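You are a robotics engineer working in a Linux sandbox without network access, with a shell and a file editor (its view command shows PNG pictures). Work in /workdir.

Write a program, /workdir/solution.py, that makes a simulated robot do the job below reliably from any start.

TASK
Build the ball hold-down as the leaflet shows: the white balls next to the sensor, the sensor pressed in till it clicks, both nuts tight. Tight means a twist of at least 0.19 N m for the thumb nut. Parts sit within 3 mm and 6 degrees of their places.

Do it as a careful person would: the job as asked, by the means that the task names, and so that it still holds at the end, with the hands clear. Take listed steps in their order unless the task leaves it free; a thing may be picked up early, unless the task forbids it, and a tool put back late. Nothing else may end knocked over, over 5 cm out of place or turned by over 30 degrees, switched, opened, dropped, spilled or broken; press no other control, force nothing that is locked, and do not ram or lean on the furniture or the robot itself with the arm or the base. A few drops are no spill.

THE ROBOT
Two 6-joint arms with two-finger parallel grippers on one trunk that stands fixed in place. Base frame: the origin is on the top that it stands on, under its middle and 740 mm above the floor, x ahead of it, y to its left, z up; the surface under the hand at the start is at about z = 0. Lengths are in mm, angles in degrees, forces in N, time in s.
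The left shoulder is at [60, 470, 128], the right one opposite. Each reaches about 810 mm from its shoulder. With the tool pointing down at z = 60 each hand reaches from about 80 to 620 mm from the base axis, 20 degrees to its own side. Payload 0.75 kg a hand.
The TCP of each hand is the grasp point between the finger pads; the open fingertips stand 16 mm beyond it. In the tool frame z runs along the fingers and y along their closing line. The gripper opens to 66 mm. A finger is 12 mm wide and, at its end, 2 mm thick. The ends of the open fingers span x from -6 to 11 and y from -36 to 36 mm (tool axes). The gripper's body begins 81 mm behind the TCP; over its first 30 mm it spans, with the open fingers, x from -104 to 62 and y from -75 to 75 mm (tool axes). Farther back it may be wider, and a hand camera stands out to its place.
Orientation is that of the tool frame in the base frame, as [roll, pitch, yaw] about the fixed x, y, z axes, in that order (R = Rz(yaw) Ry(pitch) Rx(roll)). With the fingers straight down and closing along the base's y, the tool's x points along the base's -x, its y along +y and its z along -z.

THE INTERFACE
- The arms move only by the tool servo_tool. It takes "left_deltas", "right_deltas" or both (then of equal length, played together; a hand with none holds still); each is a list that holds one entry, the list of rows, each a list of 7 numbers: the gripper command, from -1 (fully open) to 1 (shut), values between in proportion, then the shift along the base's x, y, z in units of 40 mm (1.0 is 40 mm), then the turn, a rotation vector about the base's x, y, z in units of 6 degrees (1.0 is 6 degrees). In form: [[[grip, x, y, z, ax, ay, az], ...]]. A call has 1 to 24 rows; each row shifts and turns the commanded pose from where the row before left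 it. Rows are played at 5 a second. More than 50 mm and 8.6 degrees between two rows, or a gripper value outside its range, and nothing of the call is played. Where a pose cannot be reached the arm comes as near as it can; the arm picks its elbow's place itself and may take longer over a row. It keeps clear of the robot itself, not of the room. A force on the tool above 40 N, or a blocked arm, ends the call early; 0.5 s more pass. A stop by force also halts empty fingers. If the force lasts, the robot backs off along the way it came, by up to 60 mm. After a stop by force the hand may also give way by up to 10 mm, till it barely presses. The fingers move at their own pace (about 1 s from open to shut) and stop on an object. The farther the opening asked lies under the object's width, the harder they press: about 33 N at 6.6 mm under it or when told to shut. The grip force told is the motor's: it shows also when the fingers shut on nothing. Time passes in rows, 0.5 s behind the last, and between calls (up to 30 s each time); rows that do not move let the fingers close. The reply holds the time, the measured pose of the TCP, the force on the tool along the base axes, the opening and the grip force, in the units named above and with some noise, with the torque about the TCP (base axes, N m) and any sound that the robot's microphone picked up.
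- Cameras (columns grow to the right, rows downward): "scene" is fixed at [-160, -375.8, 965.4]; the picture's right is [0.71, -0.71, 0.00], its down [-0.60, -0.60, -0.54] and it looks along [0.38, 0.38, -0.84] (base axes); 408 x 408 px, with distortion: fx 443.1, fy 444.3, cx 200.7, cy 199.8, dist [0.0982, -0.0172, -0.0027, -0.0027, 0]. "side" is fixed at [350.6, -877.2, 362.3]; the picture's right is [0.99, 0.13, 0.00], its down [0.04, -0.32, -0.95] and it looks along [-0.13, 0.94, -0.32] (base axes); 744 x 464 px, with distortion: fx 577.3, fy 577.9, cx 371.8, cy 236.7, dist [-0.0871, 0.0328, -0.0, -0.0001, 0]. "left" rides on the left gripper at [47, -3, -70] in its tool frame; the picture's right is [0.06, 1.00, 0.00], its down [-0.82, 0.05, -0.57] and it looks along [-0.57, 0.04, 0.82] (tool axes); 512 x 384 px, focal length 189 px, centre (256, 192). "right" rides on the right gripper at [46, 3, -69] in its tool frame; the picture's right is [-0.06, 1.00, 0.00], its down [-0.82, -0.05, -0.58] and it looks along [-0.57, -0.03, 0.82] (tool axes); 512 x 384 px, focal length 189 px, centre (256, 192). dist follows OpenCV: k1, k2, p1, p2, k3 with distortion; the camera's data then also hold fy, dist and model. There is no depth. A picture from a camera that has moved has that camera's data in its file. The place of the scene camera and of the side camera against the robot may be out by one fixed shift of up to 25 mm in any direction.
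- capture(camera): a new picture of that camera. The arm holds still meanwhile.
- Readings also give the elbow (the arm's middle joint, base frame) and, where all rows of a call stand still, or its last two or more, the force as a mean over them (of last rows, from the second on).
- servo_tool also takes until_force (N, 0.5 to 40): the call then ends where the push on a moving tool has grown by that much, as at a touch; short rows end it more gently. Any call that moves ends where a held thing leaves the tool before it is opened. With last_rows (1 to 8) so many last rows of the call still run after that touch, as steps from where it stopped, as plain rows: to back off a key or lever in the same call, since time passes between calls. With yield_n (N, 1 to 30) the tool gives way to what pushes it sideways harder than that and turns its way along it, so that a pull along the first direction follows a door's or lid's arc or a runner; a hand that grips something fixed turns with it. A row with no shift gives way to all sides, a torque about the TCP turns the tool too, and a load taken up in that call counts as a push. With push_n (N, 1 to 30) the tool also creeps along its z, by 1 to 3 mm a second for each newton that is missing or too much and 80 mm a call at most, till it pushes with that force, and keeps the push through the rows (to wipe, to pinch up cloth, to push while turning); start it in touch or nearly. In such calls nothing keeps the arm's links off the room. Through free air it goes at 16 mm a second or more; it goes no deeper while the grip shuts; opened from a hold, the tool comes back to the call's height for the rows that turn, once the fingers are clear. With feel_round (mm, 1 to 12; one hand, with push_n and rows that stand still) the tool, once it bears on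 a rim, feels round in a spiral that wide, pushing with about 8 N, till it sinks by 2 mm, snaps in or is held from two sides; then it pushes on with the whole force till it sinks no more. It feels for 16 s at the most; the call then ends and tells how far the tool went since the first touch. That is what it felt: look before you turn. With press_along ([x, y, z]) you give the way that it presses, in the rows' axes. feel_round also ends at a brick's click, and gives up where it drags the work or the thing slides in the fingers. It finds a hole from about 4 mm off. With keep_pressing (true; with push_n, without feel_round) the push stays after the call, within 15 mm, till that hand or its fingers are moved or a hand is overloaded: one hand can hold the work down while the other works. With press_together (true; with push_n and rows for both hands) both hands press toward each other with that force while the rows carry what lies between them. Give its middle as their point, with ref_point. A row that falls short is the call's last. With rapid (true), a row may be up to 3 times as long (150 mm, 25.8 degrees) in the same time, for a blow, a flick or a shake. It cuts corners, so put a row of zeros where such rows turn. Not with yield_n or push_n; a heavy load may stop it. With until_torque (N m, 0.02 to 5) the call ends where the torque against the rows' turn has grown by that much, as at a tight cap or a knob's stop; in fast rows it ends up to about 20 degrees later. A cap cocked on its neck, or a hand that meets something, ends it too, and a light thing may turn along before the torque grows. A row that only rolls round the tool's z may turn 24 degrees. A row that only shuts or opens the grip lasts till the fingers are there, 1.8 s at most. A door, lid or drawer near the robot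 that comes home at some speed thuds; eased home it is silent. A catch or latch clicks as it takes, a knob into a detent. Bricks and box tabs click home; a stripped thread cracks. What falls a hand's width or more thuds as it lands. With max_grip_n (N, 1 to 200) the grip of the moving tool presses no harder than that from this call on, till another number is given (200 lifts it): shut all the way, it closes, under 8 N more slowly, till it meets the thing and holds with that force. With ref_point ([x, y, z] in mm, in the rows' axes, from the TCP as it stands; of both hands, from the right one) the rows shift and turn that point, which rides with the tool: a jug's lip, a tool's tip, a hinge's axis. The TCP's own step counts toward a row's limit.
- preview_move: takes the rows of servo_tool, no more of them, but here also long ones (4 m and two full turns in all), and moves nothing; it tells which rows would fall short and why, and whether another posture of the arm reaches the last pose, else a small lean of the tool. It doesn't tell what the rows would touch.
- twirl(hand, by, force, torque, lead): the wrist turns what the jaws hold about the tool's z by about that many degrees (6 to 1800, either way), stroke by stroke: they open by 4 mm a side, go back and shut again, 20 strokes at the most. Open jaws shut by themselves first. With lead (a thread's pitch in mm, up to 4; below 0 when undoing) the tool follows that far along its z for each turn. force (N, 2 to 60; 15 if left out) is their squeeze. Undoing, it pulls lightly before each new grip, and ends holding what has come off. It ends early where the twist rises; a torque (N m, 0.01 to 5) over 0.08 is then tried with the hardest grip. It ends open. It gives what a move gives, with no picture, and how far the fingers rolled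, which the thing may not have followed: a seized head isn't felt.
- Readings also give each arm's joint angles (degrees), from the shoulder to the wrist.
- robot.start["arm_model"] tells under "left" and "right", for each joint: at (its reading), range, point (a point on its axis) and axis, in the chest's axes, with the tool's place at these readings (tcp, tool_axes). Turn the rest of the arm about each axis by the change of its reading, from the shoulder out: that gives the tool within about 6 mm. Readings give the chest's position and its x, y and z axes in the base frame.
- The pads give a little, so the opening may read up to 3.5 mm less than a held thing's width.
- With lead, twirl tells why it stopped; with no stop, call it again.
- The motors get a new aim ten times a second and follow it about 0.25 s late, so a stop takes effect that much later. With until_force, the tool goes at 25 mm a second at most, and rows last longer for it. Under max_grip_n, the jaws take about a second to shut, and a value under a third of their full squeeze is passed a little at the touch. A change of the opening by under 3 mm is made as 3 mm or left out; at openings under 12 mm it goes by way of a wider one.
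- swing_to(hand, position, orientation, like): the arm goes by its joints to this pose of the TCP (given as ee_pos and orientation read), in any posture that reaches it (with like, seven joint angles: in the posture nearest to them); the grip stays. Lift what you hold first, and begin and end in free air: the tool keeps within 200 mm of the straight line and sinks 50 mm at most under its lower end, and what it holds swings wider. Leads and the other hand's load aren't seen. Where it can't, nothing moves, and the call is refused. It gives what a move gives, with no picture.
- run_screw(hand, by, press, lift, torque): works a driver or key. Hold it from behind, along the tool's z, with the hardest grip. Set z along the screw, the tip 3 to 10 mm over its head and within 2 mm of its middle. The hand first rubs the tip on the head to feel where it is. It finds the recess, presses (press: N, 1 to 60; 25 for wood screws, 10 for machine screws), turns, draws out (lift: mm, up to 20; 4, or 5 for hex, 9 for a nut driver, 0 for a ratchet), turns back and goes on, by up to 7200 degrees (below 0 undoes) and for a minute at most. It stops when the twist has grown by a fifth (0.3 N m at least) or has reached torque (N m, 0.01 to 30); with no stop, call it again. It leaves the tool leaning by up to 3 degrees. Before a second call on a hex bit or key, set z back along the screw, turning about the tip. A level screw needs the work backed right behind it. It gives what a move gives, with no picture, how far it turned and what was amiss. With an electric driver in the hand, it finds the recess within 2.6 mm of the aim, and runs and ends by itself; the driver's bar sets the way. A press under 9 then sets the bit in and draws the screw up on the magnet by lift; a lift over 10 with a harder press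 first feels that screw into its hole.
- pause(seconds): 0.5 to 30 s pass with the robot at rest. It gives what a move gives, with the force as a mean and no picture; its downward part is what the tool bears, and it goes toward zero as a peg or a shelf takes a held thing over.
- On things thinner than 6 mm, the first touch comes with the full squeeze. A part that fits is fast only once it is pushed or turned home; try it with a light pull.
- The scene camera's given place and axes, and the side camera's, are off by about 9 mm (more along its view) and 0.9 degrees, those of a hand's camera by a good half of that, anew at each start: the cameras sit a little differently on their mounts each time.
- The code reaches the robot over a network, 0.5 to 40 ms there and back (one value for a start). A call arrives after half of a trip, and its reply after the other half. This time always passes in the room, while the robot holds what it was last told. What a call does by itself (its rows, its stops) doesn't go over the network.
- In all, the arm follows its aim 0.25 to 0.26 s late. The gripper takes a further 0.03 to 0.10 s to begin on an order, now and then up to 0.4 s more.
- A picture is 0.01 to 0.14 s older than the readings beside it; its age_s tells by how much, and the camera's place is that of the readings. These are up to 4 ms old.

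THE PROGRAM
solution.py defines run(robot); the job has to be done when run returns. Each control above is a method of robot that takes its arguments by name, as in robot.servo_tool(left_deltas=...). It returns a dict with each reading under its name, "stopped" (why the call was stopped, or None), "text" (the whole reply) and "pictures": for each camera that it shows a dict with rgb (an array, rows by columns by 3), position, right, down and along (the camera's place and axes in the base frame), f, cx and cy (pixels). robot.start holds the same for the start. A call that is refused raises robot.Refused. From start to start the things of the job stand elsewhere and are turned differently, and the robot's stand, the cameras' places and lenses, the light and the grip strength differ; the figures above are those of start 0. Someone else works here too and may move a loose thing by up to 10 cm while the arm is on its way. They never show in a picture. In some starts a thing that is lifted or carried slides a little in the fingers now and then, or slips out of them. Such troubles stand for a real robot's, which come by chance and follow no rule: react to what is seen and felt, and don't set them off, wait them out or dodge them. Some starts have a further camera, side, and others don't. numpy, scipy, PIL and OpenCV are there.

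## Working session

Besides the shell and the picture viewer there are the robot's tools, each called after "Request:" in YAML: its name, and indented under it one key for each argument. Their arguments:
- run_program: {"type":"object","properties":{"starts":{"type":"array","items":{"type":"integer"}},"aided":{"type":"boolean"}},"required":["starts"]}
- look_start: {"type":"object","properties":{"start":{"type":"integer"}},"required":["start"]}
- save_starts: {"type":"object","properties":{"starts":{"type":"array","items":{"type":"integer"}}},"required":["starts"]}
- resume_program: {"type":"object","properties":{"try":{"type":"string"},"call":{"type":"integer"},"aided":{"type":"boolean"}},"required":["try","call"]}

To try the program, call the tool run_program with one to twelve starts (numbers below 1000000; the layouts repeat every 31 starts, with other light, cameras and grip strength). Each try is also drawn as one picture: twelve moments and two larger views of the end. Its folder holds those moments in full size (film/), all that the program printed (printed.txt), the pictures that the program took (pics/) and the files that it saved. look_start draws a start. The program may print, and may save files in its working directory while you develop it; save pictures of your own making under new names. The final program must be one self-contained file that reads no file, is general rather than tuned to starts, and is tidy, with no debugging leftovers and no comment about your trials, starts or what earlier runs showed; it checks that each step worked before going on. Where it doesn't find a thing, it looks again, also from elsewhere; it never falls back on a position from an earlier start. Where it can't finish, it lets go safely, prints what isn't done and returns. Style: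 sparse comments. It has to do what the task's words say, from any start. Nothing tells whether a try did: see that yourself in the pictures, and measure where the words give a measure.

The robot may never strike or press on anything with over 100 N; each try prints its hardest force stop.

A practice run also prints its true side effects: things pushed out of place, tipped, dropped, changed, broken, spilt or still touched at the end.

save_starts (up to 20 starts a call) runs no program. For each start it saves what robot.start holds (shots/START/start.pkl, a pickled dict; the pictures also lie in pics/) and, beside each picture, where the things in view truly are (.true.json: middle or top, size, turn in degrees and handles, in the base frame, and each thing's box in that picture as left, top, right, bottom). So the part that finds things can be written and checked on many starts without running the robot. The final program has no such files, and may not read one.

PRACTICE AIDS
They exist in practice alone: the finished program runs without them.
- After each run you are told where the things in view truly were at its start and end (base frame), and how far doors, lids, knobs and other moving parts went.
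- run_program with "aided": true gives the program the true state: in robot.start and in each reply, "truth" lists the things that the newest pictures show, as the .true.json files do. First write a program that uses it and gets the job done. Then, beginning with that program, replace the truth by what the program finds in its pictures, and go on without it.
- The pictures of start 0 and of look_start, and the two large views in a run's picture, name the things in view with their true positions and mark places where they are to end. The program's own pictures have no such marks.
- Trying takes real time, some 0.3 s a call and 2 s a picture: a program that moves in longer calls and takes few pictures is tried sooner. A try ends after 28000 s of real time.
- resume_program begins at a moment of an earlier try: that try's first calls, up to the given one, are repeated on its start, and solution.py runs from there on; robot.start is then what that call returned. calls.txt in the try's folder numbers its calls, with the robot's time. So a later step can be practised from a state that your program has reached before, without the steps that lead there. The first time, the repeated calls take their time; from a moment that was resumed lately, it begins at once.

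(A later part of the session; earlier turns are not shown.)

```bash
cd /workdir; cat src/m5_plan.py; cat src/m4_stray.py | sed -n 60,138p
```

```text
# ---------------------------------------------------------------- keeping clear

LEAFLET_HALF_WIDTH, LEAFLET_SLOPE = 225., .3
TABLE = grid((-40, 580), (-560, 560), TRAY_TOP, CHART_STEP)
FAR_CORNER = grid((520, 720), (430, 520), 0, CHART_STEP)
BOX_MIDDLE, BOX_HALF, BOX_TOP = 470., 125., 90.


def gripper_cloud(opening):
    points = []
    for depth in (0, 6, 13, 22, 32, 44, 58, 76):
        for y in np.linspace(opening / 2, opening / 2 + 2.5 + .5 * depth, 2 if depth < 30 else 4):
            for x in np.linspace(-4 - .17 * depth, 9 + .2 * depth, 2 if depth < 13 else 3):
                points += [[x, y, FINGERTIP - depth], [x, -y, FINGERTIP - depth]]
    camera = lattice([40, 62], [-22, 0, 22], [-80, -62])
    body = lattice(np.linspace(-104, 62, 7), np.linspace(-75, 75, 7), [-81])
    back = lattice(np.linspace(-120, 62, 6), [-70, -25, 25, 70], [-120, -155])
    back = back[(abs(back[:, 1]) > 50) | (back[:, 0] < -100) | (back[:, 0] > 50)]
    return np.vstack([points, camera, body, back, ring(45, -215, 8)])


def post_distance(X, xy, radius, top):
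    return np.hypot(np.maximum(norm(X[..., :2] - xy[:2]) - radius, 0), np.maximum(X[..., 2] - top, 0))


def block_distance(X, frame, half_length, half_width, top):
    flat = np.maximum(abs(frame.local(X)[..., :2]) - [half_length, half_width], 0)
    return np.hypot(norm(flat), np.maximum(X[..., 2] - top, 0))


def trunk_distance(X):
    lean = np.clip(X[..., 2] - 130, 0, None) * .3
    pole = np.hypot(X[..., 0] + lean, X[..., 1]) - 24
    posts = (0, 53, 46), (0, 42, 112), (470, 80, 150), (-470, 80, 150)
    return np.min([pole] + [post_distance(X, np.array([60 * (y != 0), y]), r, top) for y, r, top in posts], axis=0)


def leaflet_distance(X, leaflet):
    x, y, z = np.moveaxis(leaflet.local(X), -1, 0)
    gaps = np.stack([(LEAFLET_SLOPE * z - x) * .95, abs(y) - LEAFLET_HALF_WIDTH, z - 380], -1)
    return np.where((gaps > 0).any(-1), norm(np.maximum(gaps, 0)), gaps.max(-1))


class Room:
    """What stands on the table, as far as it is known."""

    def __init__(self):
        self.leaflet = Frame(np.array([400., 0., 0.]), 0.)
        self.carrier = None
        self.tray = None
        self.box_fronts = {1: 520., -1: 520.}
        self.brown = np.zeros(TABLE.shape[:2], np.float32)
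        self.things = []
        self.fitted = []
        self.surveyed = False

    def distance(self, X, ignore=()):
        """The least distance from each set of points (the last axis but one) to anything."""
        flat = X.reshape(-1, 3)
        d = np.minimum(trunk_distance(flat), leaflet_distance(flat, self.leaflet) + 18 * ("leaflet" in ignore))
        for side, front in self.box_fronts.items():
            box = Frame(np.array([front + BOX_HALF, side * BOX_MIDDLE, 0]))
            d = np.minimum(d, block_distance(flat, box, BOX_HALF, BOX_HALF, BOX_TOP))
        low = flat[:, 2] < 110
        near = flat[low]
        if len(near):
            gaps = [d[low]] + [near[:, 2] * (20 if "table" in ignore else 1)]
            posts = [post for thing in self.things if thing not in ignore for post in thing.posts()]
            if self.carrier and "plate" not in ignore:
                gaps.append(block_distance(near, self.carrier, 106, 53, PLATE_TOP))
                bracket = Frame(self.carrier.world(SOCKET), self.carrier.yaw)
                gaps.append(block_distance(near, bracket, 19, 17, PLATE_TOP))
            if self.carrier and "studs" not in ignore:
                posts += [(stud, r, top) for stud in self.carrier.world(STUDS) for r, top in ((8, 39), (3, STUD_TOP))]
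            if "fitted" not in ignore:
                posts += [post for thing in self.fitted for post in thing.placed(self.carrier).posts()]
            if self.tray and "tray" not in ignore:
                gaps.append(block_distance(near, self.tray, *TRAY, TRAY_TOP))
            lower, upper = near.min(0)[:2] - 60, near.max(0)[:2] + 60
            gaps += [post_distance(near, *post) for post in posts
                     if ((post[0][:2] > lower) & (post[0][:2] < upper)).all()]
            d[low] = np.min(gaps, axis=0)
        return d.reshape(X.shape[:-1]).min(-1)

    def clearance(self, arm, q, cloud, ignore=()):
        """How near the arm comes to anything. What is ignored is so only for the fingertips."""
        p, R = arm.fk(q)
        X = p[..., None, :] + cloud @ flip(R)
        wrist = p - arm.hand * R[..., 2]
        elbow = arm.shoulder + arm.upper * (turn(2, q[..., 0]) @ turn(1, q[..., 1] + arm.crank))[..., 2]
        forearm = wrist[..., None, :] + np.linspace(0, .6, 5)[:, None] * (elbow - wrist)[..., None, :]
        tips = cloud[:, 2] > -30
        return np.minimum(np.minimum(self.distance(X[..., tips, :], ignore), self.distance(X[..., ~tips, :]) - 3),
                          self.distance(forearm) - 40)

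    def route(self, arm, goal, cloud, margin=22.):
        """A path through the joints' space that lifts or draws in as much as it needs to."""
        t = np.linspace(0, 1, 33)[:, None]
        ends = self.clearance(arm, np.array([arm.q, goal]), cloud)
        wanted = np.minimum(margin, np.minimum(ends[0] - 2 + 100 * t[:, 0], ends[1] - 2 + 100 * (1 - t[:, 0])))
        best = -np.inf, None
        for shoulder, elbow in ((0, 0), (-5, 0), (-10, 0), (-18, 5), (-25, 25), (-32, 15), (-40, 45), (-15, -10)):
            bump = np.clip(np.minimum(t, 1 - t) * 4, 0, 1)
            progress = np.clip((t - .12) / .76, 0, 1) if shoulder else t
            lift = np.array([0, shoulder, elbow, 0, -(shoulder + elbow) / 2, 0]) * DEG
            path = arm.meant + progress * (goal - arm.meant) + np.sin(bump * np.pi / 2) * lift
            span = np.sort([arm.q, goal], axis=0)
            path = np.clip(path, np.minimum(arm.limits[:, 0] + arm.offset, span[0]),
                           np.maximum(arm.limits[:, 1] + arm.offset, span[1]))
            shortfall = (self.clearance(arm, path, cloud) - wanted).min()
            if shortfall > best[0]:
                best = shortfall, path
            if shortfall >= 0:
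                break
        if best[0] < 6 - margin:
            raise Trouble("no clear way for the %s arm" % arm.name)
        return best[1]

    def open_table(self, view, with_carrier=False):
        """A test for the places where this view can show loose parts."""
        def usable(X):
            C, local = self.leaflet.local(view.C), self.leaflet.local(X)
            ahead, behind = LEAFLET_SLOPE * C[2] - C[0], local[..., 0] - LEAFLET_SLOPE * local[..., 2] + 8
            share = ahead / np.maximum(ahead + behind, 1)
            screened = (behind > 0) & (abs(C[1] + share * (local[..., 1] - C[1])) < LEAFLET_HALF_WIDTH)
            covered = np.zeros(X.shape[:-1], bool)
            for z in () if with_carrier else (0, PLATE_TOP):
                crossing = view.C + (X - view.C) * (view.C[2] - z) / (view.C[2] - X[..., 2:])
                x, y, _ = np.moveaxis(self.carrier.local(crossing), -1, 0)
                covered |= ((abs(x) < 112) & (abs(y) < 59)) | ((abs(x - 128) < 23) & (abs(y) < 23))
            bases = np.min([norm(X[..., :2] - [60, y]) - 75 for y in (-470, 470)] + [norm(X[..., :2]) - 58], axis=0)
            on_table = (X[..., 0] > -110) & (X[..., 0] < 680) & (abs(X[..., 1]) < 585)
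            return on_table & ~screened & ~covered & (bases > 0)
        return usable

    def follow_carrier(self, view, held=None, reach=25.):
        """The carrier as this picture shows it, or None if it is not within reach of where it was."""
        seen = reach <= 25 and locate_carrier(view, self.carrier, self.fitted, held, .62)
        if not seen:
            rough = spot_plate(view)[1]
            frames = [Frame(frame.world([shift, 0, 0]), frame.yaw) for shift in range(-56, 57, 14)
                      for frame in ([self.carrier, rough.facing(self.carrier.yaw)] if rough else [self.carrier])]
            fits = [locate_carrier(view, frame, self.fitted, held, .45) for frame in frames
                    if norm(frame.origin - self.carrier.origin) < reach]
            seen = max(filter(None, fits), key=lambda fit: fit.score, default=None)
        if seen:
            self.carrier = Frame(at(seen.p, PLATE_TOP), seen.yaw)
        return seen

    def forget(self, thing):
        self.things = [other for other in self.things if other is not thing]

    def others(self, thing=None):
        built_in = [part.placed(self.carrier) for part in self.fitted]
        return [other for other in self.things if other is not thing] + built_in

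    def on_tray(self, p):
        return bool(self.tray) and bool((abs(self.tray.local(p)[:2]) < TRAY).all())

    def follow_tray(self, view):
        (top, seen), (foot, _) = view.chart(view.warm, TABLE), view.chart(view.warm, TABLE * [1, 1, 0])
        seen &= self.open_table(view)(TABLE) & (view.slant(TABLE) < 1.3)
        change = .6 * seen * ((np.minimum(top, foot) > .2) - self.brown)
        self.brown += change
        if abs(change).sum() > 40:
            score, frame = best_match(self.brown, TABLE, tray_pattern, np.arange(0, 180, 3) * DEG)
            self.tray = Frame(at(frame.origin, 0), frame.yaw) if score > .2 else None

    def follow_boxes(self, view):
        """The table's far corners count as taken up by boxes, from where the bare table is seen to end."""
        for side in self.box_fronts:
            X = FAR_CORNER * [1, side, 1]
            (light, seen), (warm, _) = view.chart(view.light, X), view.chart(view.warm, X)
            seen &= view.slant(X) < 2.2
            bare = (seen & (abs(warm) < .12) & (light < 1.3)).sum(1) > .7 * np.maximum(seen.sum(1), X.shape[1] / 2)
            self.box_fronts[side] = max(self.box_fronts[side], X[0, 0, 0] + CHART_STEP * (np.cumprod(bare).sum() - 2))

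    def update(self, view):
        """Brings the loose parts in line with a picture. One that turns up after the survey may have fallen."""
        usable = self.open_table(view)
        self.follow_tray(view)
        self.follow_boxes(view)
        plain_things = [thing for thing in self.things if not (thing.stray or thing.doubtful)]
        found = detect(view, usable, plain_things, self.tray)

        def plain(X):
            return view.sees(X) & (view.slant(X) < 1.1) & usable(X)

        def apart(a, b):
            return norm(view.ground(view.project(b.p), a.p[2]) - a.p)

        for known in plain_things:
            match = min((thing for thing in found if thing.kind == known.kind),
                        key=lambda thing: apart(known, thing), default=None)
            if match and apart(known, match) < 18:
                found.remove(match)
                known.trust = min(known.trust + 1, 3)
                if match.seen_from < 1.3 * known.seen_from or apart(known, match) > 8:
                    known.p, known.R, known.seen_from = match.p, match.R, match.seen_from
            elif plain(known.p + ring(20)).all():
                known.trust -= 1
                if known.trust <= 0:
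                    self.things.remove(known)
        odd = [thing for thing in self.things if thing.stray or thing.doubtful]
        self.things += [replace(thing, doubtful=self.surveyed and thing.kind in DRUMS)
                        for thing in found if all(apart(other, thing) > 20 for other in odd)]

    def suspect(self, view, kind):
        """Notes what might be parts of this kind that lie in an odd way or place."""
        for p in blots(view, kind, self.open_table(view, True), self.others()):
            raised = view.ground(view.project(p), PLATE_TOP + 12)
            p = raised if (abs(self.carrier.local(raised)[:2]) < [106, 53]).all() else p
            thing = find_stray([view], kind, p, self.others())
            if thing:
                self.things.append(replace(thing, p=view.ground(view.project(thing.p), p[2]), doubtful=True))

    def admit(self, thing):
        """Enters a stray in place of what was thought to be there. If low enough, it rests on table or tray."""
        height, level = rest_height(thing.kind, thing.lean), TRAY_TOP * self.on_tray(thing.p)
        thing.p = at(thing.p, level + height) if thing.p[2] - height < level + 9 else thing.p
        self.things = [other for other in self.things if norm((other.p - thing.p)[:2]) > 14] + [thing]
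    def fill(self, canvas, X, share):
        local = (X - self.C) @ self.axes.T
        corners = local[:, 1::-1] * self.distance / np.maximum(abs(local[:, 2:]), 10) - PATCH[0, 0, 0]
        cv2.fillConvexPoly(canvas, cv2.convexHull(np.rint(corners * 16).astype(np.int32)), 255 * share, cv2.LINE_AA, 4)

    def drawn(self, thing):
        canvas, along = np.zeros(self.open.shape, np.uint8), (self.C - thing.p) @ thing.R[:, 2]
        for shape, share in list(zip(self.shapes, WALLS[self.kind]))[::1 if along < DRUMS[self.kind][0][1] else -1]:
            self.fill(canvas, thing.world(shape), share)
        for radius, end, share in DISCS[self.kind]:
            if along / end > 1:
                self.fill(canvas, thing.world(ring(radius - .5, end, 16)), share)
        return canvas * self.open / np.float32(255)

    def misfit(self, thing):
        return blur((self.drawn(thing) - self.paint).astype(np.float32), 1.2)[::2, ::2].ravel()

    def agreement(self, thing):
        drawn = self.drawn(thing)
        near = cv2.dilate((drawn > 0).astype(np.uint8), disc(4, 1))
        return np.minimum(drawn, self.paint).sum() / max((np.maximum(drawn, self.paint) * near).sum(), 150)


def fit_stray(patches, thing, rigid=False):
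    """Shifts and tilts a part to suit the patches, each of which may be a little off. Gives it and its misfit.

    A rigid part only shifts across the line of sight.
    """
    prior = np.r_[np.array([20, 20, 20, 1, 1]) * (1e-4 if rigid else 1), np.full(2 * len(patches), 20 if rigid else .6)]
    nudges = np.r_[.5, .5, .5, .04, .04, np.full(2 * len(patches), .5)]

    def posed(x):
        R = thing.R @ exp_rot([x[3], x[4], 0])
        return [replace(thing, p=thing.p + x[:3] + slip @ patch.axes[:2], R=R)
                for patch, slip in zip(patches, x[5:].reshape(-1, 2))]

    def misfit(x):
        return np.concatenate([patch.misfit(part) for patch, part in zip(patches, posed(x))] + [.5 * x / prior])

    x = np.zeros(len(prior))
    for _ in range(8):
        error = misfit(x)
        slopes = np.array([misfit(x + step) - error for step in np.diag(nudges)])
        x -= 1.2 * nudges * np.linalg.solve(slopes @ slopes.T, slopes @ error)
    parts = posed(x)
    score = np.median([patch.agreement(part) for patch, part in zip(patches, parts)])
    return replace(parts[0], p=np.mean([part.p for part in parts], axis=0), score=score), norm(misfit(x))


def upended(thing):
    return replace(thing, p=thing.world([0, 0, sum(DRUMS[thing.kind][0][1:])]), R=thing.R @ turn(0, np.pi))


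def find_stray(views, kind, near, others):
    """The part near a point, whichever way up it is, or None."""
    for _ in range(2):
        patches = [Patch(view, kind, near, others) for view in views]
        rays = np.array([(patch.middle - patch.C) / norm(patch.middle - patch.C) for patch in patches])
        across, level = np.eye(3) - rays[:, :, None] * rays[:, None], .01 * np.outer(UP, UP)
        pull = sum(a @ patch.C for a, patch in zip(across, patches)) + level @ near
        near = np.linalg.solve(across.sum(0) + level, pull)
    middle = {"cup": -4, "nut": 1, "sensor": 0}[kind]
    starts = sorted((Thing(kind, near - middle * R[:, 2], R, trust=2, stray=True) for R in ANY_WAY_UP),
                    key=lambda thing: sum(norm(patch.misfit(thing)) ** 2 for patch in patches))
    fits = [fit_stray(patches, thing) for thing in starts[:4] + [upended(thing) for thing in starts[:2]]]
    thing, misfit = min(fits, key=lambda fit: fit[1])
    log("   fits", [(round(t.lean / DEG), round(t.yaw / DEG), round(e, 1)) for t, e in fits], "%.2f" % thing.score)  #dev
    for lean, within in ((0., 25), (LYING, 14), (INVERTED, 25)):
        if abs(thing.lean - lean) < within * DEG:
            thing.R = leaning(thing.yaw, lean)
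    if kind == "sensor" and abs(thing.R[2, 2]) < .1:
        seen = [fit_stray([patch], thing, True)[0] for patch in patches]
        if sum(ends_show(view, end_for_end(part)) - ends_show(view, part) for view, part in zip(views, seen)) > 0:
            thing = end_for_end(thing)
    if kind == "nut" and abs(thing.R[2, 2]) > .8:
        thing = thing if thing.R[2, 2] > 0 else upended(thing)
        collars = [collar_shows(view, fit_standing(view, thing, (8, 5, 3, 2, 1.5), 4., 1)[0]) for view in views]
        thing = upended(thing) if np.mean(collars) > .5 else thing
    return thing if thing.score > LEAST_AGREEMENT[kind] and misfit < 9 * np.sqrt(len(views)) else None
```

```bash
cd /workdir; cat src/m8_job.py; cat tools/smoke.py; cat tools/load.py
```

```text
# ---------------------------------------------------------------- building the parts in

PLACES = {"cup": HOLES + 5 * UP, "steel": HOLES[:4] - 3 * UP, "white": HOLES[4:] - 3 * UP,
          "sensor": [SOCKET + 10 * UP], "cover": [29 * UP], "nut": STUDS + 32 * UP}
BALL_DROP = 20.
STUD_MOUTH = 36.5


class Fitter(Hands):
    """Takes the held part from above its place into it."""
    sensor_clicked = False

    def take_aim(self, plan, R, height):
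        """Looks at the carrier and the held part from just above the goal. Gives the carrier as seen."""
        for lift in (height, height + 45):
            plan.arm.reach(self.room.carrier.world(plan.goal.place) - R @ self.held.p + lift * UP, R, 4.)
            view = plan.arm.capture()
            self.check_hold()
            carrier = self.room.follow_carrier(view, self.held)
            if carrier:
                if self.held.kind not in BALLS:
                    self.inspect_hold(view)
                return carrier
        raise Trouble("the carrier is not where it was")

    def balk(self, text):
        """Makes later plans shun the posture in which a part would not go in."""
        self.busy.mishaps.append(self.busy.meant)
        return Trouble(text)

    def tip_in(self, arm, R, foot, mouth, depth, angle, lead):
        """Tips the held part so that one edge of its foot dips into a hole, slides it to the wall and rights it."""
        high = np.cross(R[:, 1], UP)
        high *= np.sign(high @ (mouth - arm.shoulder))
        tipped = exp_rot(np.cross(high, UP) * angle) @ R
        start = mouth + lead * high
        arm.reach(start + 6 * UP - tipped @ foot, tipped, 2.5)
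        arm.aim(foot, start, 1.)
        path = [arm.meant]
        for p, axes, pace in ((start - 3 * UP, tipped, 3.), (mouth - 2.5 * high - 6 * UP, tipped, 3.),
                              (mouth - 9 * UP, R, 4.), (mouth - (depth + 2) * UP, R, 4.)):
            path += list(arm.paced(arm.straight(path[-1], p - axes @ foot, axes), pace))
        arm.follow(path[1:], touching=True)
        log("in", arm.point(foot) - mouth)  #dev
        return (mouth - arm.point(foot))[2] > .5 * depth

    def work_down(self, arm, R, foot, mouth, depth, circles=0):
        """Lowers the held part from the mouth by about depth. Where it is held up, it circles under a light push."""
        arm.reach(mouth + 3.5 * UP - R @ foot, R, 1.5)
        arm.aim(foot, mouth, .6)
        sunk, stalls = (mouth - arm.point(foot))[2], 0
        p, R = arm.fk(arm.meant)
        mouth_meant = p + R @ foot + sunk * UP
        trail = [arm.point(foot) - mouth]  #dev
        while sunk < depth - 2.5 and stalls < circles + 2:
            level = mouth_meant - min(max(sunk, -1) + (7 if stalls == 1 else 5), depth + 4) * UP
            path = list(arm.paced(arm.straight(arm.meant, level - R @ foot, R), 3.))
            for a in np.arange(1, 17) * np.pi / 8 if stalls > 1 else []:
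                radius = 1.6 * stalls * min(1, a, 6.4 - a)
                turned = turn(2, .4 * DEG * radius * np.sin(2 * a)) @ R
                path.append(arm.ik(level + radius * turn(2, a)[:, 0] - turned @ foot, turned))
            arm.follow(path, touching=True)
            self.check_hold()
            before, sunk = max(sunk, -1), (mouth - arm.point(foot))[2]
            stalls = stalls + 1 if sunk < before + 1.5 else 0
            trail.append(arm.point(foot) - mouth)  #dev
        log("down", self.held.kind, *np.array(trail) @ R * [1, 1, -1])  #dev
        return sunk >= depth - 4.5

    def fit_cup(self, plan, R):
        for angle, lead in ((8, 2.5), (10, 2.5), (13, 2.5), (13, 5.), (13, 0.)):
            mouth = self.take_aim(plan, R, 26.).world(at(plan.goal.place, 0))
            if self.tip_in(plan.arm, self.righted(R), self.held.world([0, 0, -17]), mouth, 12., angle * DEG, lead):
                return self.let_go()
        raise self.balk("the cup does not go in")

    def fit_ball(self, plan, R):
        """Lowers the ball into the cup's mouth and lets it slip. Slanted fingers stay higher, clear of the bore."""
        arm, height = plan.arm, BALL_DROP + 6 * norm(R[:2, 2])
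        over = self.take_aim(plan, R, height + 18).world(plan.goal.place + height * UP)
        arm.reach(over + 4 * UP - R @ self.held.p, R, 2.)
        arm.aim(self.held.p, over, 1.)
        p, R = arm.fk(arm.meant)
        arm.line(p + (over - arm.point(self.held.p) - 2 * UP)[2] * UP, R, 3., touching=True)
        self.check_hold()
        log("drop", arm.point(self.held.p) - over)  #dev
        arm.grip(plan.span + 4)
        if arm.width < plan.span + 1.5:
            arm.grip(0.)
            self.lift(arm, 5.)
            arm.grip(plan.span + 4)
        self.held = None
        self.lift(arm, HOVER)

    def fit_sensor(self, plan, R):
        arm = plan.arm
        arm.clicked = False
        for _ in range(5):
            mouth = self.take_aim(plan, R, 28.).world(SOCKET)
            if self.work_down(arm, self.righted(R), self.held.world([0, 0, -28]), mouth, 14., 2):
                for push in (15, 22):
                    if not arm.clicked:
                        arm.press(push)
                        log("pressed", push, arm.point(self.held.world([0, 0, -28])) - mouth, arm.clicked)  #dev
                self.sensor_clicked = arm.clicked
                return self.let_go(7., plan.goal.hover)
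        raise self.balk("the sensor does not go in")

    def click_sensor_home(self):
        """Presses on the sensor's top with shut fingers, unless it has clicked already."""
        tips = seat_for("sensor", 0.) + TIPS_BELOW["sensor"] * UP
        for push in (20, 26, 30):
            if self.sensor_clicked:
                break
            top = self.room.carrier.world(SOCKET + 20 * UP)
            stances = {arm: self.stance(arm, top + 4 * UP, fan(YAWS, 0.), tips, 0., ("fitted",), 30.)
                       for arm in self.arms}
            arm = min(self.arms, key=lambda arm: stances[arm][0])
            cost, R = stances[arm]
            if not np.isfinite(cost):
                break
            arm.opening, arm.clicked = OPEN, False
            carrier = self.room.follow_carrier(self.look_from(arm, arm.ik(top + 30 * UP - R @ tips, R)))
            top = carrier.world(SOCKET + 20 * UP) if carrier else top
            arm.grip(4.)
            arm.reach(top + 8 * UP - R @ tips, R)
            arm.aim(tips, top)
            arm.line(top - R @ tips, R, 4., touching=True)
            arm.press(push)
            log("pushed", push, arm.point(tips) - top, arm.clicked)  #dev
            self.sensor_clicked = arm.clicked
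            self.lift(arm, HOVER)
        print("the sensor clicked home" if self.sensor_clicked else "not done: the sensor was not heard to click")

    def fit_cover(self, plan, R):
        for _ in range(5):
            carrier = self.take_aim(plan, R, 32.)
            yaw = Frame(carrier.p, carrier.yaw).facing(Thing("cover", None, R @ self.held.R).yaw).yaw
            R = turn(2, yaw) @ self.held.R.T
            if self.work_down(plan.arm, R, self.held.world([0, 0, -15]), carrier.world(STUD_MOUTH * UP), 20.5, 2):
                return self.let_go(12., plan.goal.hover)
        raise self.balk("the cover does not go onto the studs")

    def fit_nut(self, plan, R):
        for probe in ((0, 0), (0, 0), (1.3, 0), (-1.3, 0), (0, 1.3), (0, -1.3)):
            mouth = self.take_aim(plan, R, 18.).world(at(plan.goal.place, STUD_MOUTH)) + R @ at(probe, 0)
            if self.work_down(plan.arm, self.righted(R), self.held.world([0, 0, -7]), mouth, 10.5):
                return self.let_go(12., plan.goal.hover)
        raise self.balk("the nut does not go onto the stud")


# ---------------------------------------------------------------- the nuts

ON_AXIS, ON_PADS = np.array([0., 0., 13.]), np.array([2.5, 0., 12.5])
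NUT_OPENING = 36.
SEATED_NUT, LOOSE_NUT = PLATE_TOP + 26, PLATE_TOP + 32.5
ROLL_FRICTION = .04
FREE, SNUG, TIGHT, SURELY_TIGHT, AMPLY_TIGHT = .075, .09, .195, .22, .26


class Screwer(Fitter):
    """Turns a nut down stroke by stroke with the wrist. Twists are in N m."""

    def above(self, arm, p, roll):
        return np.r_[arm.ik(p + ON_AXIS, attitude(0.))[:5], roll]

    def sweep(self, arm, p):
        """The first and the last roll of the longest stroke that this arm has room for round a nut at p."""
        rolls = np.arange(-150, 151, 10) * DEG
        poses = np.array([self.above(arm, p, roll) for roll in rolls])
        clear = self.room.clearance(arm, poses, gripper_cloud(NUT_OPENING), ("plate", "studs", "fitted")) > 5
        clear &= arm.allowed(poses) & arm.allowed(self.above(arm, p + 24 * UP, 0.))
        runs = [run for run in np.split(rolls, np.flatnonzero(np.diff(clear)) + 1) if clear[rolls == run[0]]]
        run = max(runs, key=len, default=[0.])
        return run[0], run[-1]

    def grasp_nut(self, arm, nut, seat):
        """Centres the open fingers on a nut on its stud and shuts them. Keeps the nut's place up to date."""
        for _ in range(3):
            view = arm.capture()
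            self.room.follow_carrier(view)
            seen, fit = fit_standing(view, nut, (12, 8, 5, 3, 2, 1.5), 2.5)
            if fit.support < .45:
                raise Trouble("the nut is not seen on its stud")
            nut.p = view.ground(view.project(seen.p), np.clip(.6 * nut.p[2] + .4 * seen.p[2], SEATED_NUT, LOOSE_NUT))
            R = arm.fk(self.above(arm, nut.p, arm.meant[5]))[1]
            error = arm.point(seat) - nut.p
            if norm(error[:2]) > 3 or abs(error[2]) > 1.7 or arm.pose()[1][2, 2] > -np.cos(1.6 * DEG):
                arm.reach(nut.p - R @ seat, R, 1.7, 12.)
            if norm(error) < 8 and abs(arm.point(seat) - nut.p)[2] < 3:
                break
        arm.aim(seat, nut.p)
        arm.grip(0.)
        if not arm.holds(WIDTH["nut"]):
            raise Trouble("the fingers miss the nut")

    def run_down(self, arm, last):
        """Turns the nut until the stroke ends. Tells whether it went freely all the way."""
        start, width, eased = arm.pose()[0], arm.width, arm.meant[5] + 6 * DEG
        for roll in np.linspace(eased, last, 2 + int((last - eased) / (76 * DEG))):
            free = arm.roll(roll, 8., holding=True, **({} if roll == eased else {"until_torque": .07}))
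            slipping = width - arm.width > 1 or norm(arm.pose()[0] - start) > 5.5
            if not free or slipping or arm.twist > FREE + ROLL_FRICTION:
                return False
        return True

    def draw_up(self, arm):
        """Turns the nut on in small steps, until the fingers slip over a ridge. Gives the twist that it took."""
        twists, best, start = [0.], 0., arm.pose()[0]
        while len(twists) < (13 if best > SNUG else 6) and norm(arm.pose()[0] - start) < 4 and arm.holds(WIDTH["nut"]):
            arm.roll(arm.meant[5] + 3 * DEG, holding=True)
            twists.append(arm.twist - ROLL_FRICTION)
            best = max(best, np.mean(twists[-2:]))
            if best > SURELY_TIGHT and np.mean(twists[-2:]) < best - .07:
                break
        log("twists", *("%.2f" % t for t in twists[1:]), "best %.3f" % best, truths("nut"))  #dev
        return best

    def make_tight(self, arm, nut, roll):
        """Draws the nut up with fresh grips. Gives the greatest twist that it took."""
        best = 0.
        for count in range(6):
            arm.roll(roll + 7 * count * DEG)
            self.grasp_nut(arm, nut, ON_PADS)
            best = max(best, self.draw_up(arm))
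            arm.grip(NUT_OPENING)
            if best < SNUG or best > AMPLY_TIGHT or (best > SURELY_TIGHT and count >= 2):
                break
        return best

    def screw_down(self, part, tried):
        """Gives the twist that the nut took in the end. tried is the arm that has made it snug before, if any."""
        nut = part.placed(self.room.carrier)
        sweeps = {arm: self.sweep(arm, at(nut.p, SEATED_NUT)) for arm in self.arms}
        arm = max((arm for arm in self.arms if np.ptp(sweeps[arm]) > 75 * DEG), default=None,
                  key=lambda arm: (arm is not tried, np.ptp(sweeps[arm]) - norm(nut.p - arm.shoulder) / 300))
        if not arm:
            raise Trouble("there is no room to turn the nut")
        (first, last), arm.opening = sweeps[arm], NUT_OPENING
        self.travel(arm, self.above(arm, nut.p + 24 * UP, first))
        nut = part.placed(self.room.carrier) if self.room.follow_carrier(arm.capture()) else nut
        for _ in range(4 + int(20 * np.pi / (last - first))):
            self.grasp_nut(arm, nut, ON_AXIS)
            free = not tried and self.run_down(arm, last)
            log("stroke", arm.name, "%.0f..%.0f z %.1f" % (first / DEG, arm.q[5] / DEG, nut.p[2]), arm.point(ON_AXIS) - nut.p, "T %.2f" % arm.twist, arm.width, truths("carrier"))  #dev
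            nut.p[2] -= (arm.q[5] - first) / (2 * np.pi)
            part.p[2] = nut.p[2] - PLATE_TOP
            arm.grip(NUT_OPENING)
            twist = 0. if free else self.make_tight(arm, nut, np.clip(arm.meant[5] - 30 * DEG, first, last - 72 * DEG))
            if twist > SNUG:
                self.lift(arm, HOVER)
                if nut.p[2] > SEATED_NUT + 3.5:
                    raise Trouble("the nut sticks above its seat")
                return twist
            tried = None
            arm.roll(first)
        raise Trouble("the nut does not come down to its seat")


# ---------------------------------------------------------------- the job

class Job(Screwer):
    def vacant(self, kind):
        taken = [thing.p for thing in self.room.fitted if thing.kind == kind]
        return [place for place in PLACES[kind] if all(norm((p - place)[:2]) > 1 for p in taken)]

    def lacking(self, kind):
        return sum(thing.kind == kind for thing in self.room.things) < len(self.vacant(kind))

    def confirm(self, view, kind, place):
        """Counts a part as built in if the picture shows it in its place."""
        part = Thing(kind, np.array(place), np.eye(3))
        self.room.fitted.append(part)
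        carrier = self.room.follow_carrier(view)
        seen = carrier and sits_there(view, Thing(kind, carrier.world(place), carrier.R))
        if not (seen or (kind == "sensor" and self.sensor_clicked)):
            self.room.fitted.remove(part)
        return part in self.room.fitted

    def take_stock(self, kind, near, roll):
        """Finds the carrier and the parts of this kind again, beginning near a point."""
        views = [self.overlook(at(near, 0), 240., roll)]
        self.room.update(views[0])
        views.append(self.find_carrier_again())
        for place in self.vacant(kind):
            self.confirm(views[1], kind, place)
        self.room.update(views[1])
        self.clear_doubts(kind)
        spots = sorted(SEARCH_SPOTS, key=lambda spot: norm(spot - near))
        while self.lacking(kind) and spots:
            if not views:
                views.append(self.overlook(spots.pop(0), 240., roll))
                self.room.update(views[0])
            view = views.pop()
            if kind in DRUMS and self.lacking(kind):
                self.room.suspect(view, kind)
                self.clear_doubts(kind)

    def goals(self, kind):
        wishes = {"cup": dict(ignore=("plate",), tilts=(0, 10, 20, -12)),
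                  "sensor": dict(ignore=("plate",), hover=33., tilts=(0, 10, 20, -12)),
                  "cover": dict(ignore=("plate", "fitted"), hover=35., yaws=self.room.carrier.yaw + BOTH_WAYS),
                  "nut": dict(ignore=("plate", "studs"), hover=24., tilts=(0, 10, 20, -12, -22)),
                  **dict.fromkeys(BALLS, dict(ignore=("plate", "fitted")))}[kind]
        rise = BALL_DROP * UP * (kind in BALLS)
        return [Goal(self.room.carrier.world(place + rise), place=place, **wishes) for place in self.vacant(kind)]

    def fill(self, kind):
        """Builds in all parts of a kind."""
        install = {"cup": self.fit_cup, "sensor": self.fit_sensor, "cover": self.fit_cover,
                   "nut": self.fit_nut}.get(kind, self.fit_ball)
        upset, rolls = self.lacking(kind), [0., 1.3, -1.3]
        for _ in range(len(PLACES[kind]) + 10):
            try:
                if upset:
                    near = self.busy.pose()[0]
                    self.empty_hand()
                    self.take_stock(kind, near, rolls[0])
                if self.vacant(kind):
                    plan = self.fetch(kind, self.goals(kind))
                    mark("fetched", kind=kind, arm=plan.arm.name, place=plan.goal.place, state=dump_state(self))  #dev
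                    install(plan, self.carry(plan))
                    if not self.confirm(plan.arm.capture(), kind, plan.goal.place):
                        raise Trouble("the %s is not seen in its place" % NAMES[kind])
                if not self.vacant(kind):
                    return
                upset = False
            except Trouble as trouble:
                print(trouble)
                log("TROUBLE", trouble, self.busy.name, self.busy.pose()[0], self.busy.width, self.busy.reply["stopped"])  #dev
                mark("trouble", text=str(trouble), state=dump_state(self))  #dev
                upset, rolls = True, rolls[isinstance(trouble, DeadEnd):]
                if not rolls:
                    break
        raise Trouble("gave up on the %s" % NAMES[kind])

    def tighten(self, nut):
        """Where one hand leaves little margin over the twist that is asked, the other has a go too."""
        twist, tried = 0., None
        for _ in range(4):
            try:
                twist = max(twist, self.screw_down(nut, tried))
                if twist > (TIGHT if tried else SURELY_TIGHT):
                    break
                tried = self.busy
            except Trouble as trouble:
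                print(trouble)
                log("TROUBLE", trouble, self.busy.name, self.busy.pose()[0], self.busy.width, self.busy.reply["stopped"])  #dev
                self.busy.grip(NUT_OPENING)
                self.lift(self.busy, HOVER)
                self.find_carrier_again()
        print("a nut took a twist of %.2f N m" % twist)
        return twist > TIGHT

    def tighten_nuts(self):
        if not all([self.tighten(thing) for thing in self.room.fitted[::-1] if thing.kind == "nut"]):
            raise Trouble("a nut did not take the full twist")

    def steps(self):
        return [("finding the carrier", self.set_up),
                ("the cups", partial(self.fill, "cup")),
                ("the steel balls", partial(self.fill, "steel")),
                ("the white balls", partial(self.fill, "white")),
                ("the sensor", partial(self.fill, "sensor")),
                ("pressing the sensor home", self.click_sensor_home),
                ("the cover", partial(self.fill, "cover")),
                ("the nuts", partial(self.fill, "nut")),
                ("tightening the nuts", self.tighten_nuts)]

    def stand_clear(self):
        self.empty_hand()
        for arm in sorted(self.arms, key=lambda arm: arm is not self.busy):
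            self.travel(arm, self.home(arm))


def run(robot):
    job = Job(robot)
    steps = job.steps()
    try:
        while steps:
            steps[0][1]()
            mark("state", kind=steps[0][0], state=dump_state(job))  #dev
            log(steps[0][0], truths("carrier"))  #dev
            steps.pop(0)
    except Exception as trouble:
        print(trouble)
        _tb.print_exc() if not isinstance(trouble, Trouble) else None  #dev
    try:
        job.stand_clear()
    except Exception as trouble:
        print("not done: standing clear,", trouble)
    print("not done: " + ", ".join(name for name, _ in steps) if steps else "all steps gone through")
from plan import *
Sim.clear_doubts=lambda s,k:None
d='046_start158'
r=load(d); S=[]
for v in r.views[2:24]:
    sc,fr=spot_plate(v); si=fr and plate_sighting(v,fr.facing(-85*DEG))
    if si: S.append(si)
x,c,mis=calibrate(list(r.arms.values()),S,Frame(np.array([333,47,26.]),-85*DEG)); print(c.origin,np.percentile(mis,[50,85]))
b=resumed(d); old=list(b.room.things); b.room.things=[]; b.room.surveyed=False
for v in list(b.V.values())[:22]: b.room.update(v)
print(sorted(collections.Counter(t.kind for t in b.room.things).items()),len(old))
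b=resumed(d,state_at(d,999)); t=b.room.things[-1]
f=find_stray([b.V[n] for n in (413,415,417)],'nut',t.p,b.room.others(t)); print(f.p,f.lean/DEG)
b.room.suspect(b.V[409],'nut'); print(b.room.follow_carrier(b.V[409]).p)
b=resumed('043_start88',state_at('043_start88',280)); t=[t for t in b.room.things if t.kind=='sensor'][0]
print(find_stray([b.V[n] for n in (275,277,279)],'sensor',t.p,b.room.others(t)).yaw/DEG)
a=b.arms[0]; print(a.paced(a.straight(a.q,a.pose()[0]+50)).shape)
for d in ('046_start147',):
    t=time.time(); b,r=simulate(state_of(d,0),0); print(d,b.picks,r,'%.0fs'%(time.time()-t))
from common import *
tile=grid
import time
exec(''.join(open(f).read() for f in sorted(glob.glob('/workdir/src/m[0-9]_*.py'))))
mark=lambda *a,**k:None
dump_state=lambda b:None
np.set_printoptions(suppress=True,linewidth=220,precision=2)
def unpack(r):
    r=dict(r); r['pictures']={k:{**p,'rgb':cv2.imdecode(p['rgb'],1)} for k,p in r.get('pictures',{}).items()}; return r
class R_: pass
def load(d):
    L=pickle.load(open(f'/workdir/runs/{d}/log.pkl','rb')); r=R_(); r.start=unpack(L[0][2]); r.log=L
    r.arms={h:Arm(r,h) for h in('left','right')}; r.views=[a.view_of(r.start['pictures'][h]) for h,a in r.arms.items()]; r.truth={}; n=0
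    for v in r.views: v.moved=np.zeros(6); v.age=0; v.n=0
    for name,k,rep in L:
        if name not in('start','mark'): n+=1
        for t in rep.get('truth') or []: r.truth[(t['name'],tuple(t['centre']))]=t
        if name=='capture':
            if k['camera'] in r.arms:
                a=r.arms[k['camera']]; p=unpack(rep)['pictures'][a.name]; v=a.view_of(p); v.moved=v.reading-(a.q-a.offset); v.age=p['age_s']; v.n=n; v.truth=rep.get('truth'); r.views.append(v)
        elif 'clock' in rep:
            for a in r.arms.values(): a.note(rep)
    r.truth=list(r.truth.values())
    c=[t for t in r.truth if t['name']=='ball carrier']
    if c: c=c[0]; yaw=c['yaw']*DEG; r.carrier=Frame(at(np.array(c['centre'])-19.5*turn(2,yaw)[:,0],26),yaw)
    return r
def runs(p): return sorted((os.path.basename(d) for d in glob.glob(f'/workdir/runs/{p}*')),key=lambda d:(d[:3],int(d.split('start')[1].split('_')[0])))
def calibrated(d):
    f=f'/workdir/v/cal_{d}.pkl'
    if os.path.exists(f): x,fr=pickle.load(open(f,'rb')); r=load(d); [a.recalibrate(y) for a,y in zip(r.arms.values(),x)]; r.found=Frame(*fr)
    else:
        r=load(d); S=[]
        for v in r.views[:24]:
            sc,fr=spot_plate(v); si=fr and plate_sighting(v,fr.facing(r.carrier.yaw))
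            if si: S.append(si)
        r.found,mis=calibrate(list(r.arms.values()),S,r.carrier); print(d,mis.round(1),r.found.origin-r.carrier.origin)
        pickle.dump(([np.r_[a.offset,a.mount[0]-a.drawn_mount[0],log_rot(a.drawn_mount[1].T@a.mount[1])] for a in r.arms.values()],(r.found.origin,r.found.yaw)),open(f,'wb'))
    for v in r.views: v.place()
    return r
def old005():
    L=pickle.load(open('/workdir/runs/005_start0/log.pkl','rb')); r=R_(); r.start=start(0); r.arms={h:Arm(r,h) for h in('left','right')}; V={}; S=[]
    r.carrier=Frame(np.array([332,59.5,26.]),-90*DEG)
    for e in L:
        if e['kind']=='cap' and e['h'] in r.arms:
            a=r.arms[e['h']]; a.note(e['r']); v=V[e['n']]=a.view_of(e['pictures'][e['h']]); sc,fr=spot_plate(v); si=fr and plate_sighting(v,fr.facing(r.carrier.yaw))
            if si: S.append(si)
    r.found,mis=calibrate(list(r.arms.values()),S,r.carrier)
    for v in V.values(): v.place()
    r.V=V; return r
def overlay(v,outl,c,half=45,s=4,img=None):
    u=v.project(c); x0,y0=int(u[0])-half,int(u[1])-half
    im=v.rgb if img is None else np.dstack([np.clip(img,0,255).astype(np.uint8)]*3)
    im=cv2.warpAffine(im,np.array([[s,0,-x0*s],[0,s,-y0*s]],float),(2*half*s,2*half*s),flags=cv2.INTER_CUBIC); im=np.clip(im*1.25,0,255).astype(np.uint8)
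    for o in outl:
        a,b,t,n=hull_walk(o)
        for p in ((o[a]*(1-t)+o[b]*t)-[x0,y0])*s: cv2.circle(im,(int(round(p[0])),int(round(p[1]))),1,(255,0,0),-1)
    return im
def loaded(d):
    """a run with its calibration as the program had it"""
    r=load(d); s=[k['state'] for n,k,_ in r.log if n=='mark' and k['tag']=='state'][0]
    for a,x in zip(r.arms.values(),s['arms']): a.q=a.q-a.offset+x['offset']; a.offset=x['offset']; a.mount=x['mount']
    for v in r.views: v.place()
    r.state=s; r.found=Frame(*s['carrier']); r.V={v.n:v for v in r.views}; return r
def label(im,t): im=np.ascontiguousarray(im).copy(); cv2.putText(im,str(t),(3,14),0,.5,(255,255,0)); return im
def pics(d,crop=None,s=1,gain=1.3,last=None,cols=4,name='a.png'):
    L=pickle.load(open(f'/workdir/runs/{d}/log.pkl','rb')); n=0; ims=[]
    for nm,k,rep in L:
        if nm not in('start','mark'): n+=1
        if nm=='capture':
            im=list(unpack(rep)['pictures'].values())[0]['rgb']
            if crop: im=im[crop[1]:crop[3],crop[0]:crop[2]]
            ims.append((n,cv2.resize(np.clip(im*gain,0,255).astype(np.uint8),None,fx=s,fy=s,interpolation=cv2.INTER_CUBIC)))
    if last is not None: ims=[x for x in ims if x[0] in last] if isinstance(last,(list,tuple,range)) else ims[-last:]
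    save(name,tile([label(i,n) for n,i in ims],cols))
exec(open('/workdir/src/dev.py').read()); log=lambda *a:None; np.set_printoptions(suppress=True,linewidth=220,precision=2)
def state_of(d,i=-1): return [k['state'] for n,k,_ in pickle.load(open(f'/workdir/runs/{d}/log.pkl','rb')) if n=='mark' and 'state' in k][i]
def resumed(d,s=None,n0=None):
    """bench in state s (default: the first in the run); views of the run by call number; marks"""
    L=pickle.load(open(f'/workdir/runs/{d}/log.pkl','rb')); b=load_state(None,s or state_of(d,0)); b.V={}; b.marks=[]; b.replies={}; n=n0 or 0
    for nm,k,rep in L:
        if nm=='mark': b.marks.append(k); continue
        if nm=='start': continue
        n+=1; b.replies[n]=(nm,k,rep)
        if nm=='capture':
            for a in b.arms:
                if a.name==k['camera']: b.V[n]=a.view_of(unpack(rep)['pictures'][a.name]); b.V[n].truth=rep.get('truth')
        elif 'clock' in rep:
            for a in b.arms: a.note(rep)
    return b
def calls(d,lo,hi,b=None,names=()):
    b=b or resumed(d); ms={}
    for m in b.marks: ms.setdefault(m['n'],[]).append(m)
    for n in range(lo,hi+1):
        if n not in b.replies: break
        nm,k,rep=b.replies[n]
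        if nm=='servo_tool':
            h='left' if 'left_deltas' in k else 'right'; a=b.arms[h=='right']; a.note(rep); p,R=a.pose()
            print(n,h[0],len(k[h+'_deltas'][0]),*[f'{x}={y}' for x,y in k.items() if 'deltas' not in x and 'along' not in x],'tips',np.round(p+R@[3,0,16],1),'tilt %.0f'%(np.arccos(-R[2,2])/DEG),'F',rep[h+'_wrist_force'],'w',rep[h+'_gripper_width'],rep.get('heard') or '',rep['stopped'] or '',*[(t['centre'],t['tilt']) for t in rep.get('truth') or [] if any(x in t['name'] for x in names)])
        else: print(n,nm,*k.values())
        for m in [m for m in ms.get(n,[]) if m['tag']!='plate']: print('     ',*[f'{x}={np.round(y,2) if not isinstance(y,(str,dict,bool,np.bool_)) and y is not None else y}' for x,y in m.items() if x not in('state','held','n')])
def show(b,ns,crop=None,s=1,cols=3,gain=1.3):
    ims=[]
    for n in ns:
        if n in b.V:
            im=b.V[n].rgb
            if crop: im=im[crop[1]:crop[3],crop[0]:crop[2]]
            ims.append(label(cv2.resize(np.clip(im*gain,0,255).astype(np.uint8),None,fx=s,fy=s,interpolation=cv2.INTER_CUBIC),n))
    save('a.png',tile(ims,min(cols,len(ims))))
def state_at(d,n): return [k['state'] for nm,k,_ in pickle.load(open(f'/workdir/runs/{d}/log.pkl','rb')) if nm=='mark' and 'state' in k and k['n']<=n][-1]
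truths=lambda *a:''
def verbose():
    global log; log=lambda *a:print('    ',*a)
```

```bash
cd /workdir; sed -n 1,30p src/m1_arm.py; grep -n "def near_base" -A22 src/m1_arm.py; grep -n "def meets_itself" -A22 src/m1_arm.py;  grep -n "def follow" -A32 src/m1_arm.py; grep -v "^\[" runs/050_start232/printed.txt | tail -20 | cut -c1-200; grep TROUBLE runs/050_start232/printed.txt | cut -c1-200
```

```text
"""Builds the ball hold-down: cups, steel balls, white balls, sensor, cover, nuts.

Lengths are in mm and angles in radians. Both arms are first calibrated on the
carrier; after that, every pose is a true pose in the base frame.
"""
from dataclasses import dataclass, replace
from functools import lru_cache, partial
from itertools import product

import cv2
import numpy as np
from scipy.ndimage import map_coordinates
from scipy.optimize import least_squares
from scipy.spatial.transform import Rotation

DEG = np.pi / 180
UP = np.array([0., 0., 1.])


class Trouble(Exception):
    """A step did not work out."""


class DeadEnd(Trouble):
    """Nothing could even be tried."""


# ---------------------------------------------------------------- geometry

def turn(axis, angle):
150:    def near_base(self, p):
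151-        return norm((p - self.shoulder)[:2]) < 190
152-
153-    def way_up(self, p, R):
154-        """Straight up; close to the arm's own base, back along the fingers."""
155-        return R[..., 2] / R[..., 2:, 2] if self.near_base(p) else UP + 0 * R[..., 2]
156-
157-    def meets_itself(self, poses):
158-        """Asks the robot whether it would meet its own body at these joint angles."""
159-        p, R = self.fk(poses)
160-        if not self.near_base(p[-1]):
161-            return False
162-        out = turn(2, poses[-1][0])[:, 0]
163-        aims = self.ik(np.vstack([p[0] + 90 * out + 30 * UP, p - 2 * out]), R[np.r_[0, :len(R)]])
164-        aims = aims - self.offset - self.by_load(SAG, aims)
165-        rows = self.rows(np.vstack([np.linspace(self.command, aims[0], 5), aims[1:]]))
166-        return "fall short" in self.robot.preview_move(**{self.name + "_deltas": [rows]})["text"]
167-
168-    def note(self, reply):
169-        self.reply = reply
170-        R = Rotation.from_euler("xyz", reply[self.name + "_orientation"], degrees=True).as_matrix()
171-        self.q = self.ik(np.array(reply[self.name + "_ee_pos"], float), R) + self.offset
172-        self.width = reply[self.name + "_gripper_width"]
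157:    def meets_itself(self, poses):
158-        """Asks the robot whether it would meet its own body at these joint angles."""
159-        p, R = self.fk(poses)
160-        if not self.near_base(p[-1]):
161-            return False
162-        out = turn(2, poses[-1][0])[:, 0]
163-        aims = self.ik(np.vstack([p[0] + 90 * out + 30 * UP, p - 2 * out]), R[np.r_[0, :len(R)]])
164-        aims = aims - self.offset - self.by_load(SAG, aims)
165-        rows = self.rows(np.vstack([np.linspace(self.command, aims[0], 5), aims[1:]]))
166-        return "fall short" in self.robot.preview_move(**{self.name + "_deltas": [rows]})["text"]
167-
168-    def note(self, reply):
169-        self.reply = reply
170-        R = Rotation.from_euler("xyz", reply[self.name + "_orientation"], degrees=True).as_matrix()
171-        self.q = self.ik(np.array(reply[self.name + "_ee_pos"], float), R) + self.offset
172-        self.width = reply[self.name + "_gripper_width"]
173-        self.force = np.array(reply[self.name + "_wrist_force"], float)  #dev
174-        self.clicked |= any(word in str(reply.get("heard")) for word in ("snap", "click"))
175-        self.twist = -np.array(reply[self.name + "_ft_torque"], float) @ R[:, 2]
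176-
177-    def recalibrate(self, x):
178-        self.q, self.meant = self.q - self.offset + x[:6], self.meant - self.offset + x[:6]
179-        self.offset, self.calibrated = x[:6].copy(), True
209:    def follow(self, path, touching=False, **options):
210-        """Runs through joint angles, leading each joint by the play that its friction gives it.
211-
212-        In free air, the next move makes up for most of what this one falls short by.
213-        """
214-        resting = (abs(np.array(path) - self.meant) <= .03 * DEG).all(0)
215-        aims, last, slack = [self.meant + self.slack], self.meant, np.where(resting, 0, self.slack)
216-        for q, band in zip(path, self.by_load(FRICTION, np.array(path))):
217-            moving = abs(q - last) > .03 * DEG
218-            slack = np.where(moving, np.sign(q - last) * band, slack)
219-            last = np.where(moving, q, last)
220-            aims.append(last + slack)
221-        if not self.send(aims + aims[-1:], **options):
222-            return False
223-        self.slack = slack
224-        self.meant = last if touching else self.q - np.clip(.4 * (self.q - last), -.3 * DEG, .3 * DEG)
225-        if self.lost and not touching and len(path) > 5:
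226-            self.command, self.lost = self.q - self.offset - self.by_load(SAG, self.q) + slack, False
227-        return True
228-
229-    def paced(self, path, pace=36.):
230-        """Spaces a dense path into rows that start and end gently."""
231-        p, R = self.fk(path)
232-        shifts, turns = norm(np.diff(p, axis=0)), norm(log_rot(R[1:] @ flip(R[:-1])))
233-        cost = np.maximum(shifts / pace, turns / (min(6.5, pace / 2) * DEG))
234-        length = np.r_[0, np.cumsum(cost + 1e-9)]
235-        count = int(np.ceil(length[-1] + (1 if length[-1] > .5 else 0)))
236-        speed = np.minimum(1, np.minimum(np.arange(count) + 1, count - np.arange(count)) / 2)
237-        marks = np.cumsum(speed) / speed.sum() * length[-1]
238-        return np.array([np.interp(marks, length, path[:, j]) for j in range(6)]).T
239-
240-    def straight(self, start, p, R=None):
241-        p0, R0 = self.fk(start)
the cup is not where it was seen
the left arm was stopped on its way
no clear way for the left arm
no clear way for the left arm
no clear way for the left arm
no clear way for the left arm
no clear way for the left arm
no clear way for the left arm
no clear way for the left arm
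no clear way for the left arm
no clear way for the left arm
gave up on the cup
not done: the cups, the steel balls, the white balls, the sensor, pressing the sensor home, the cover, the nuts, tightening the nuts
```

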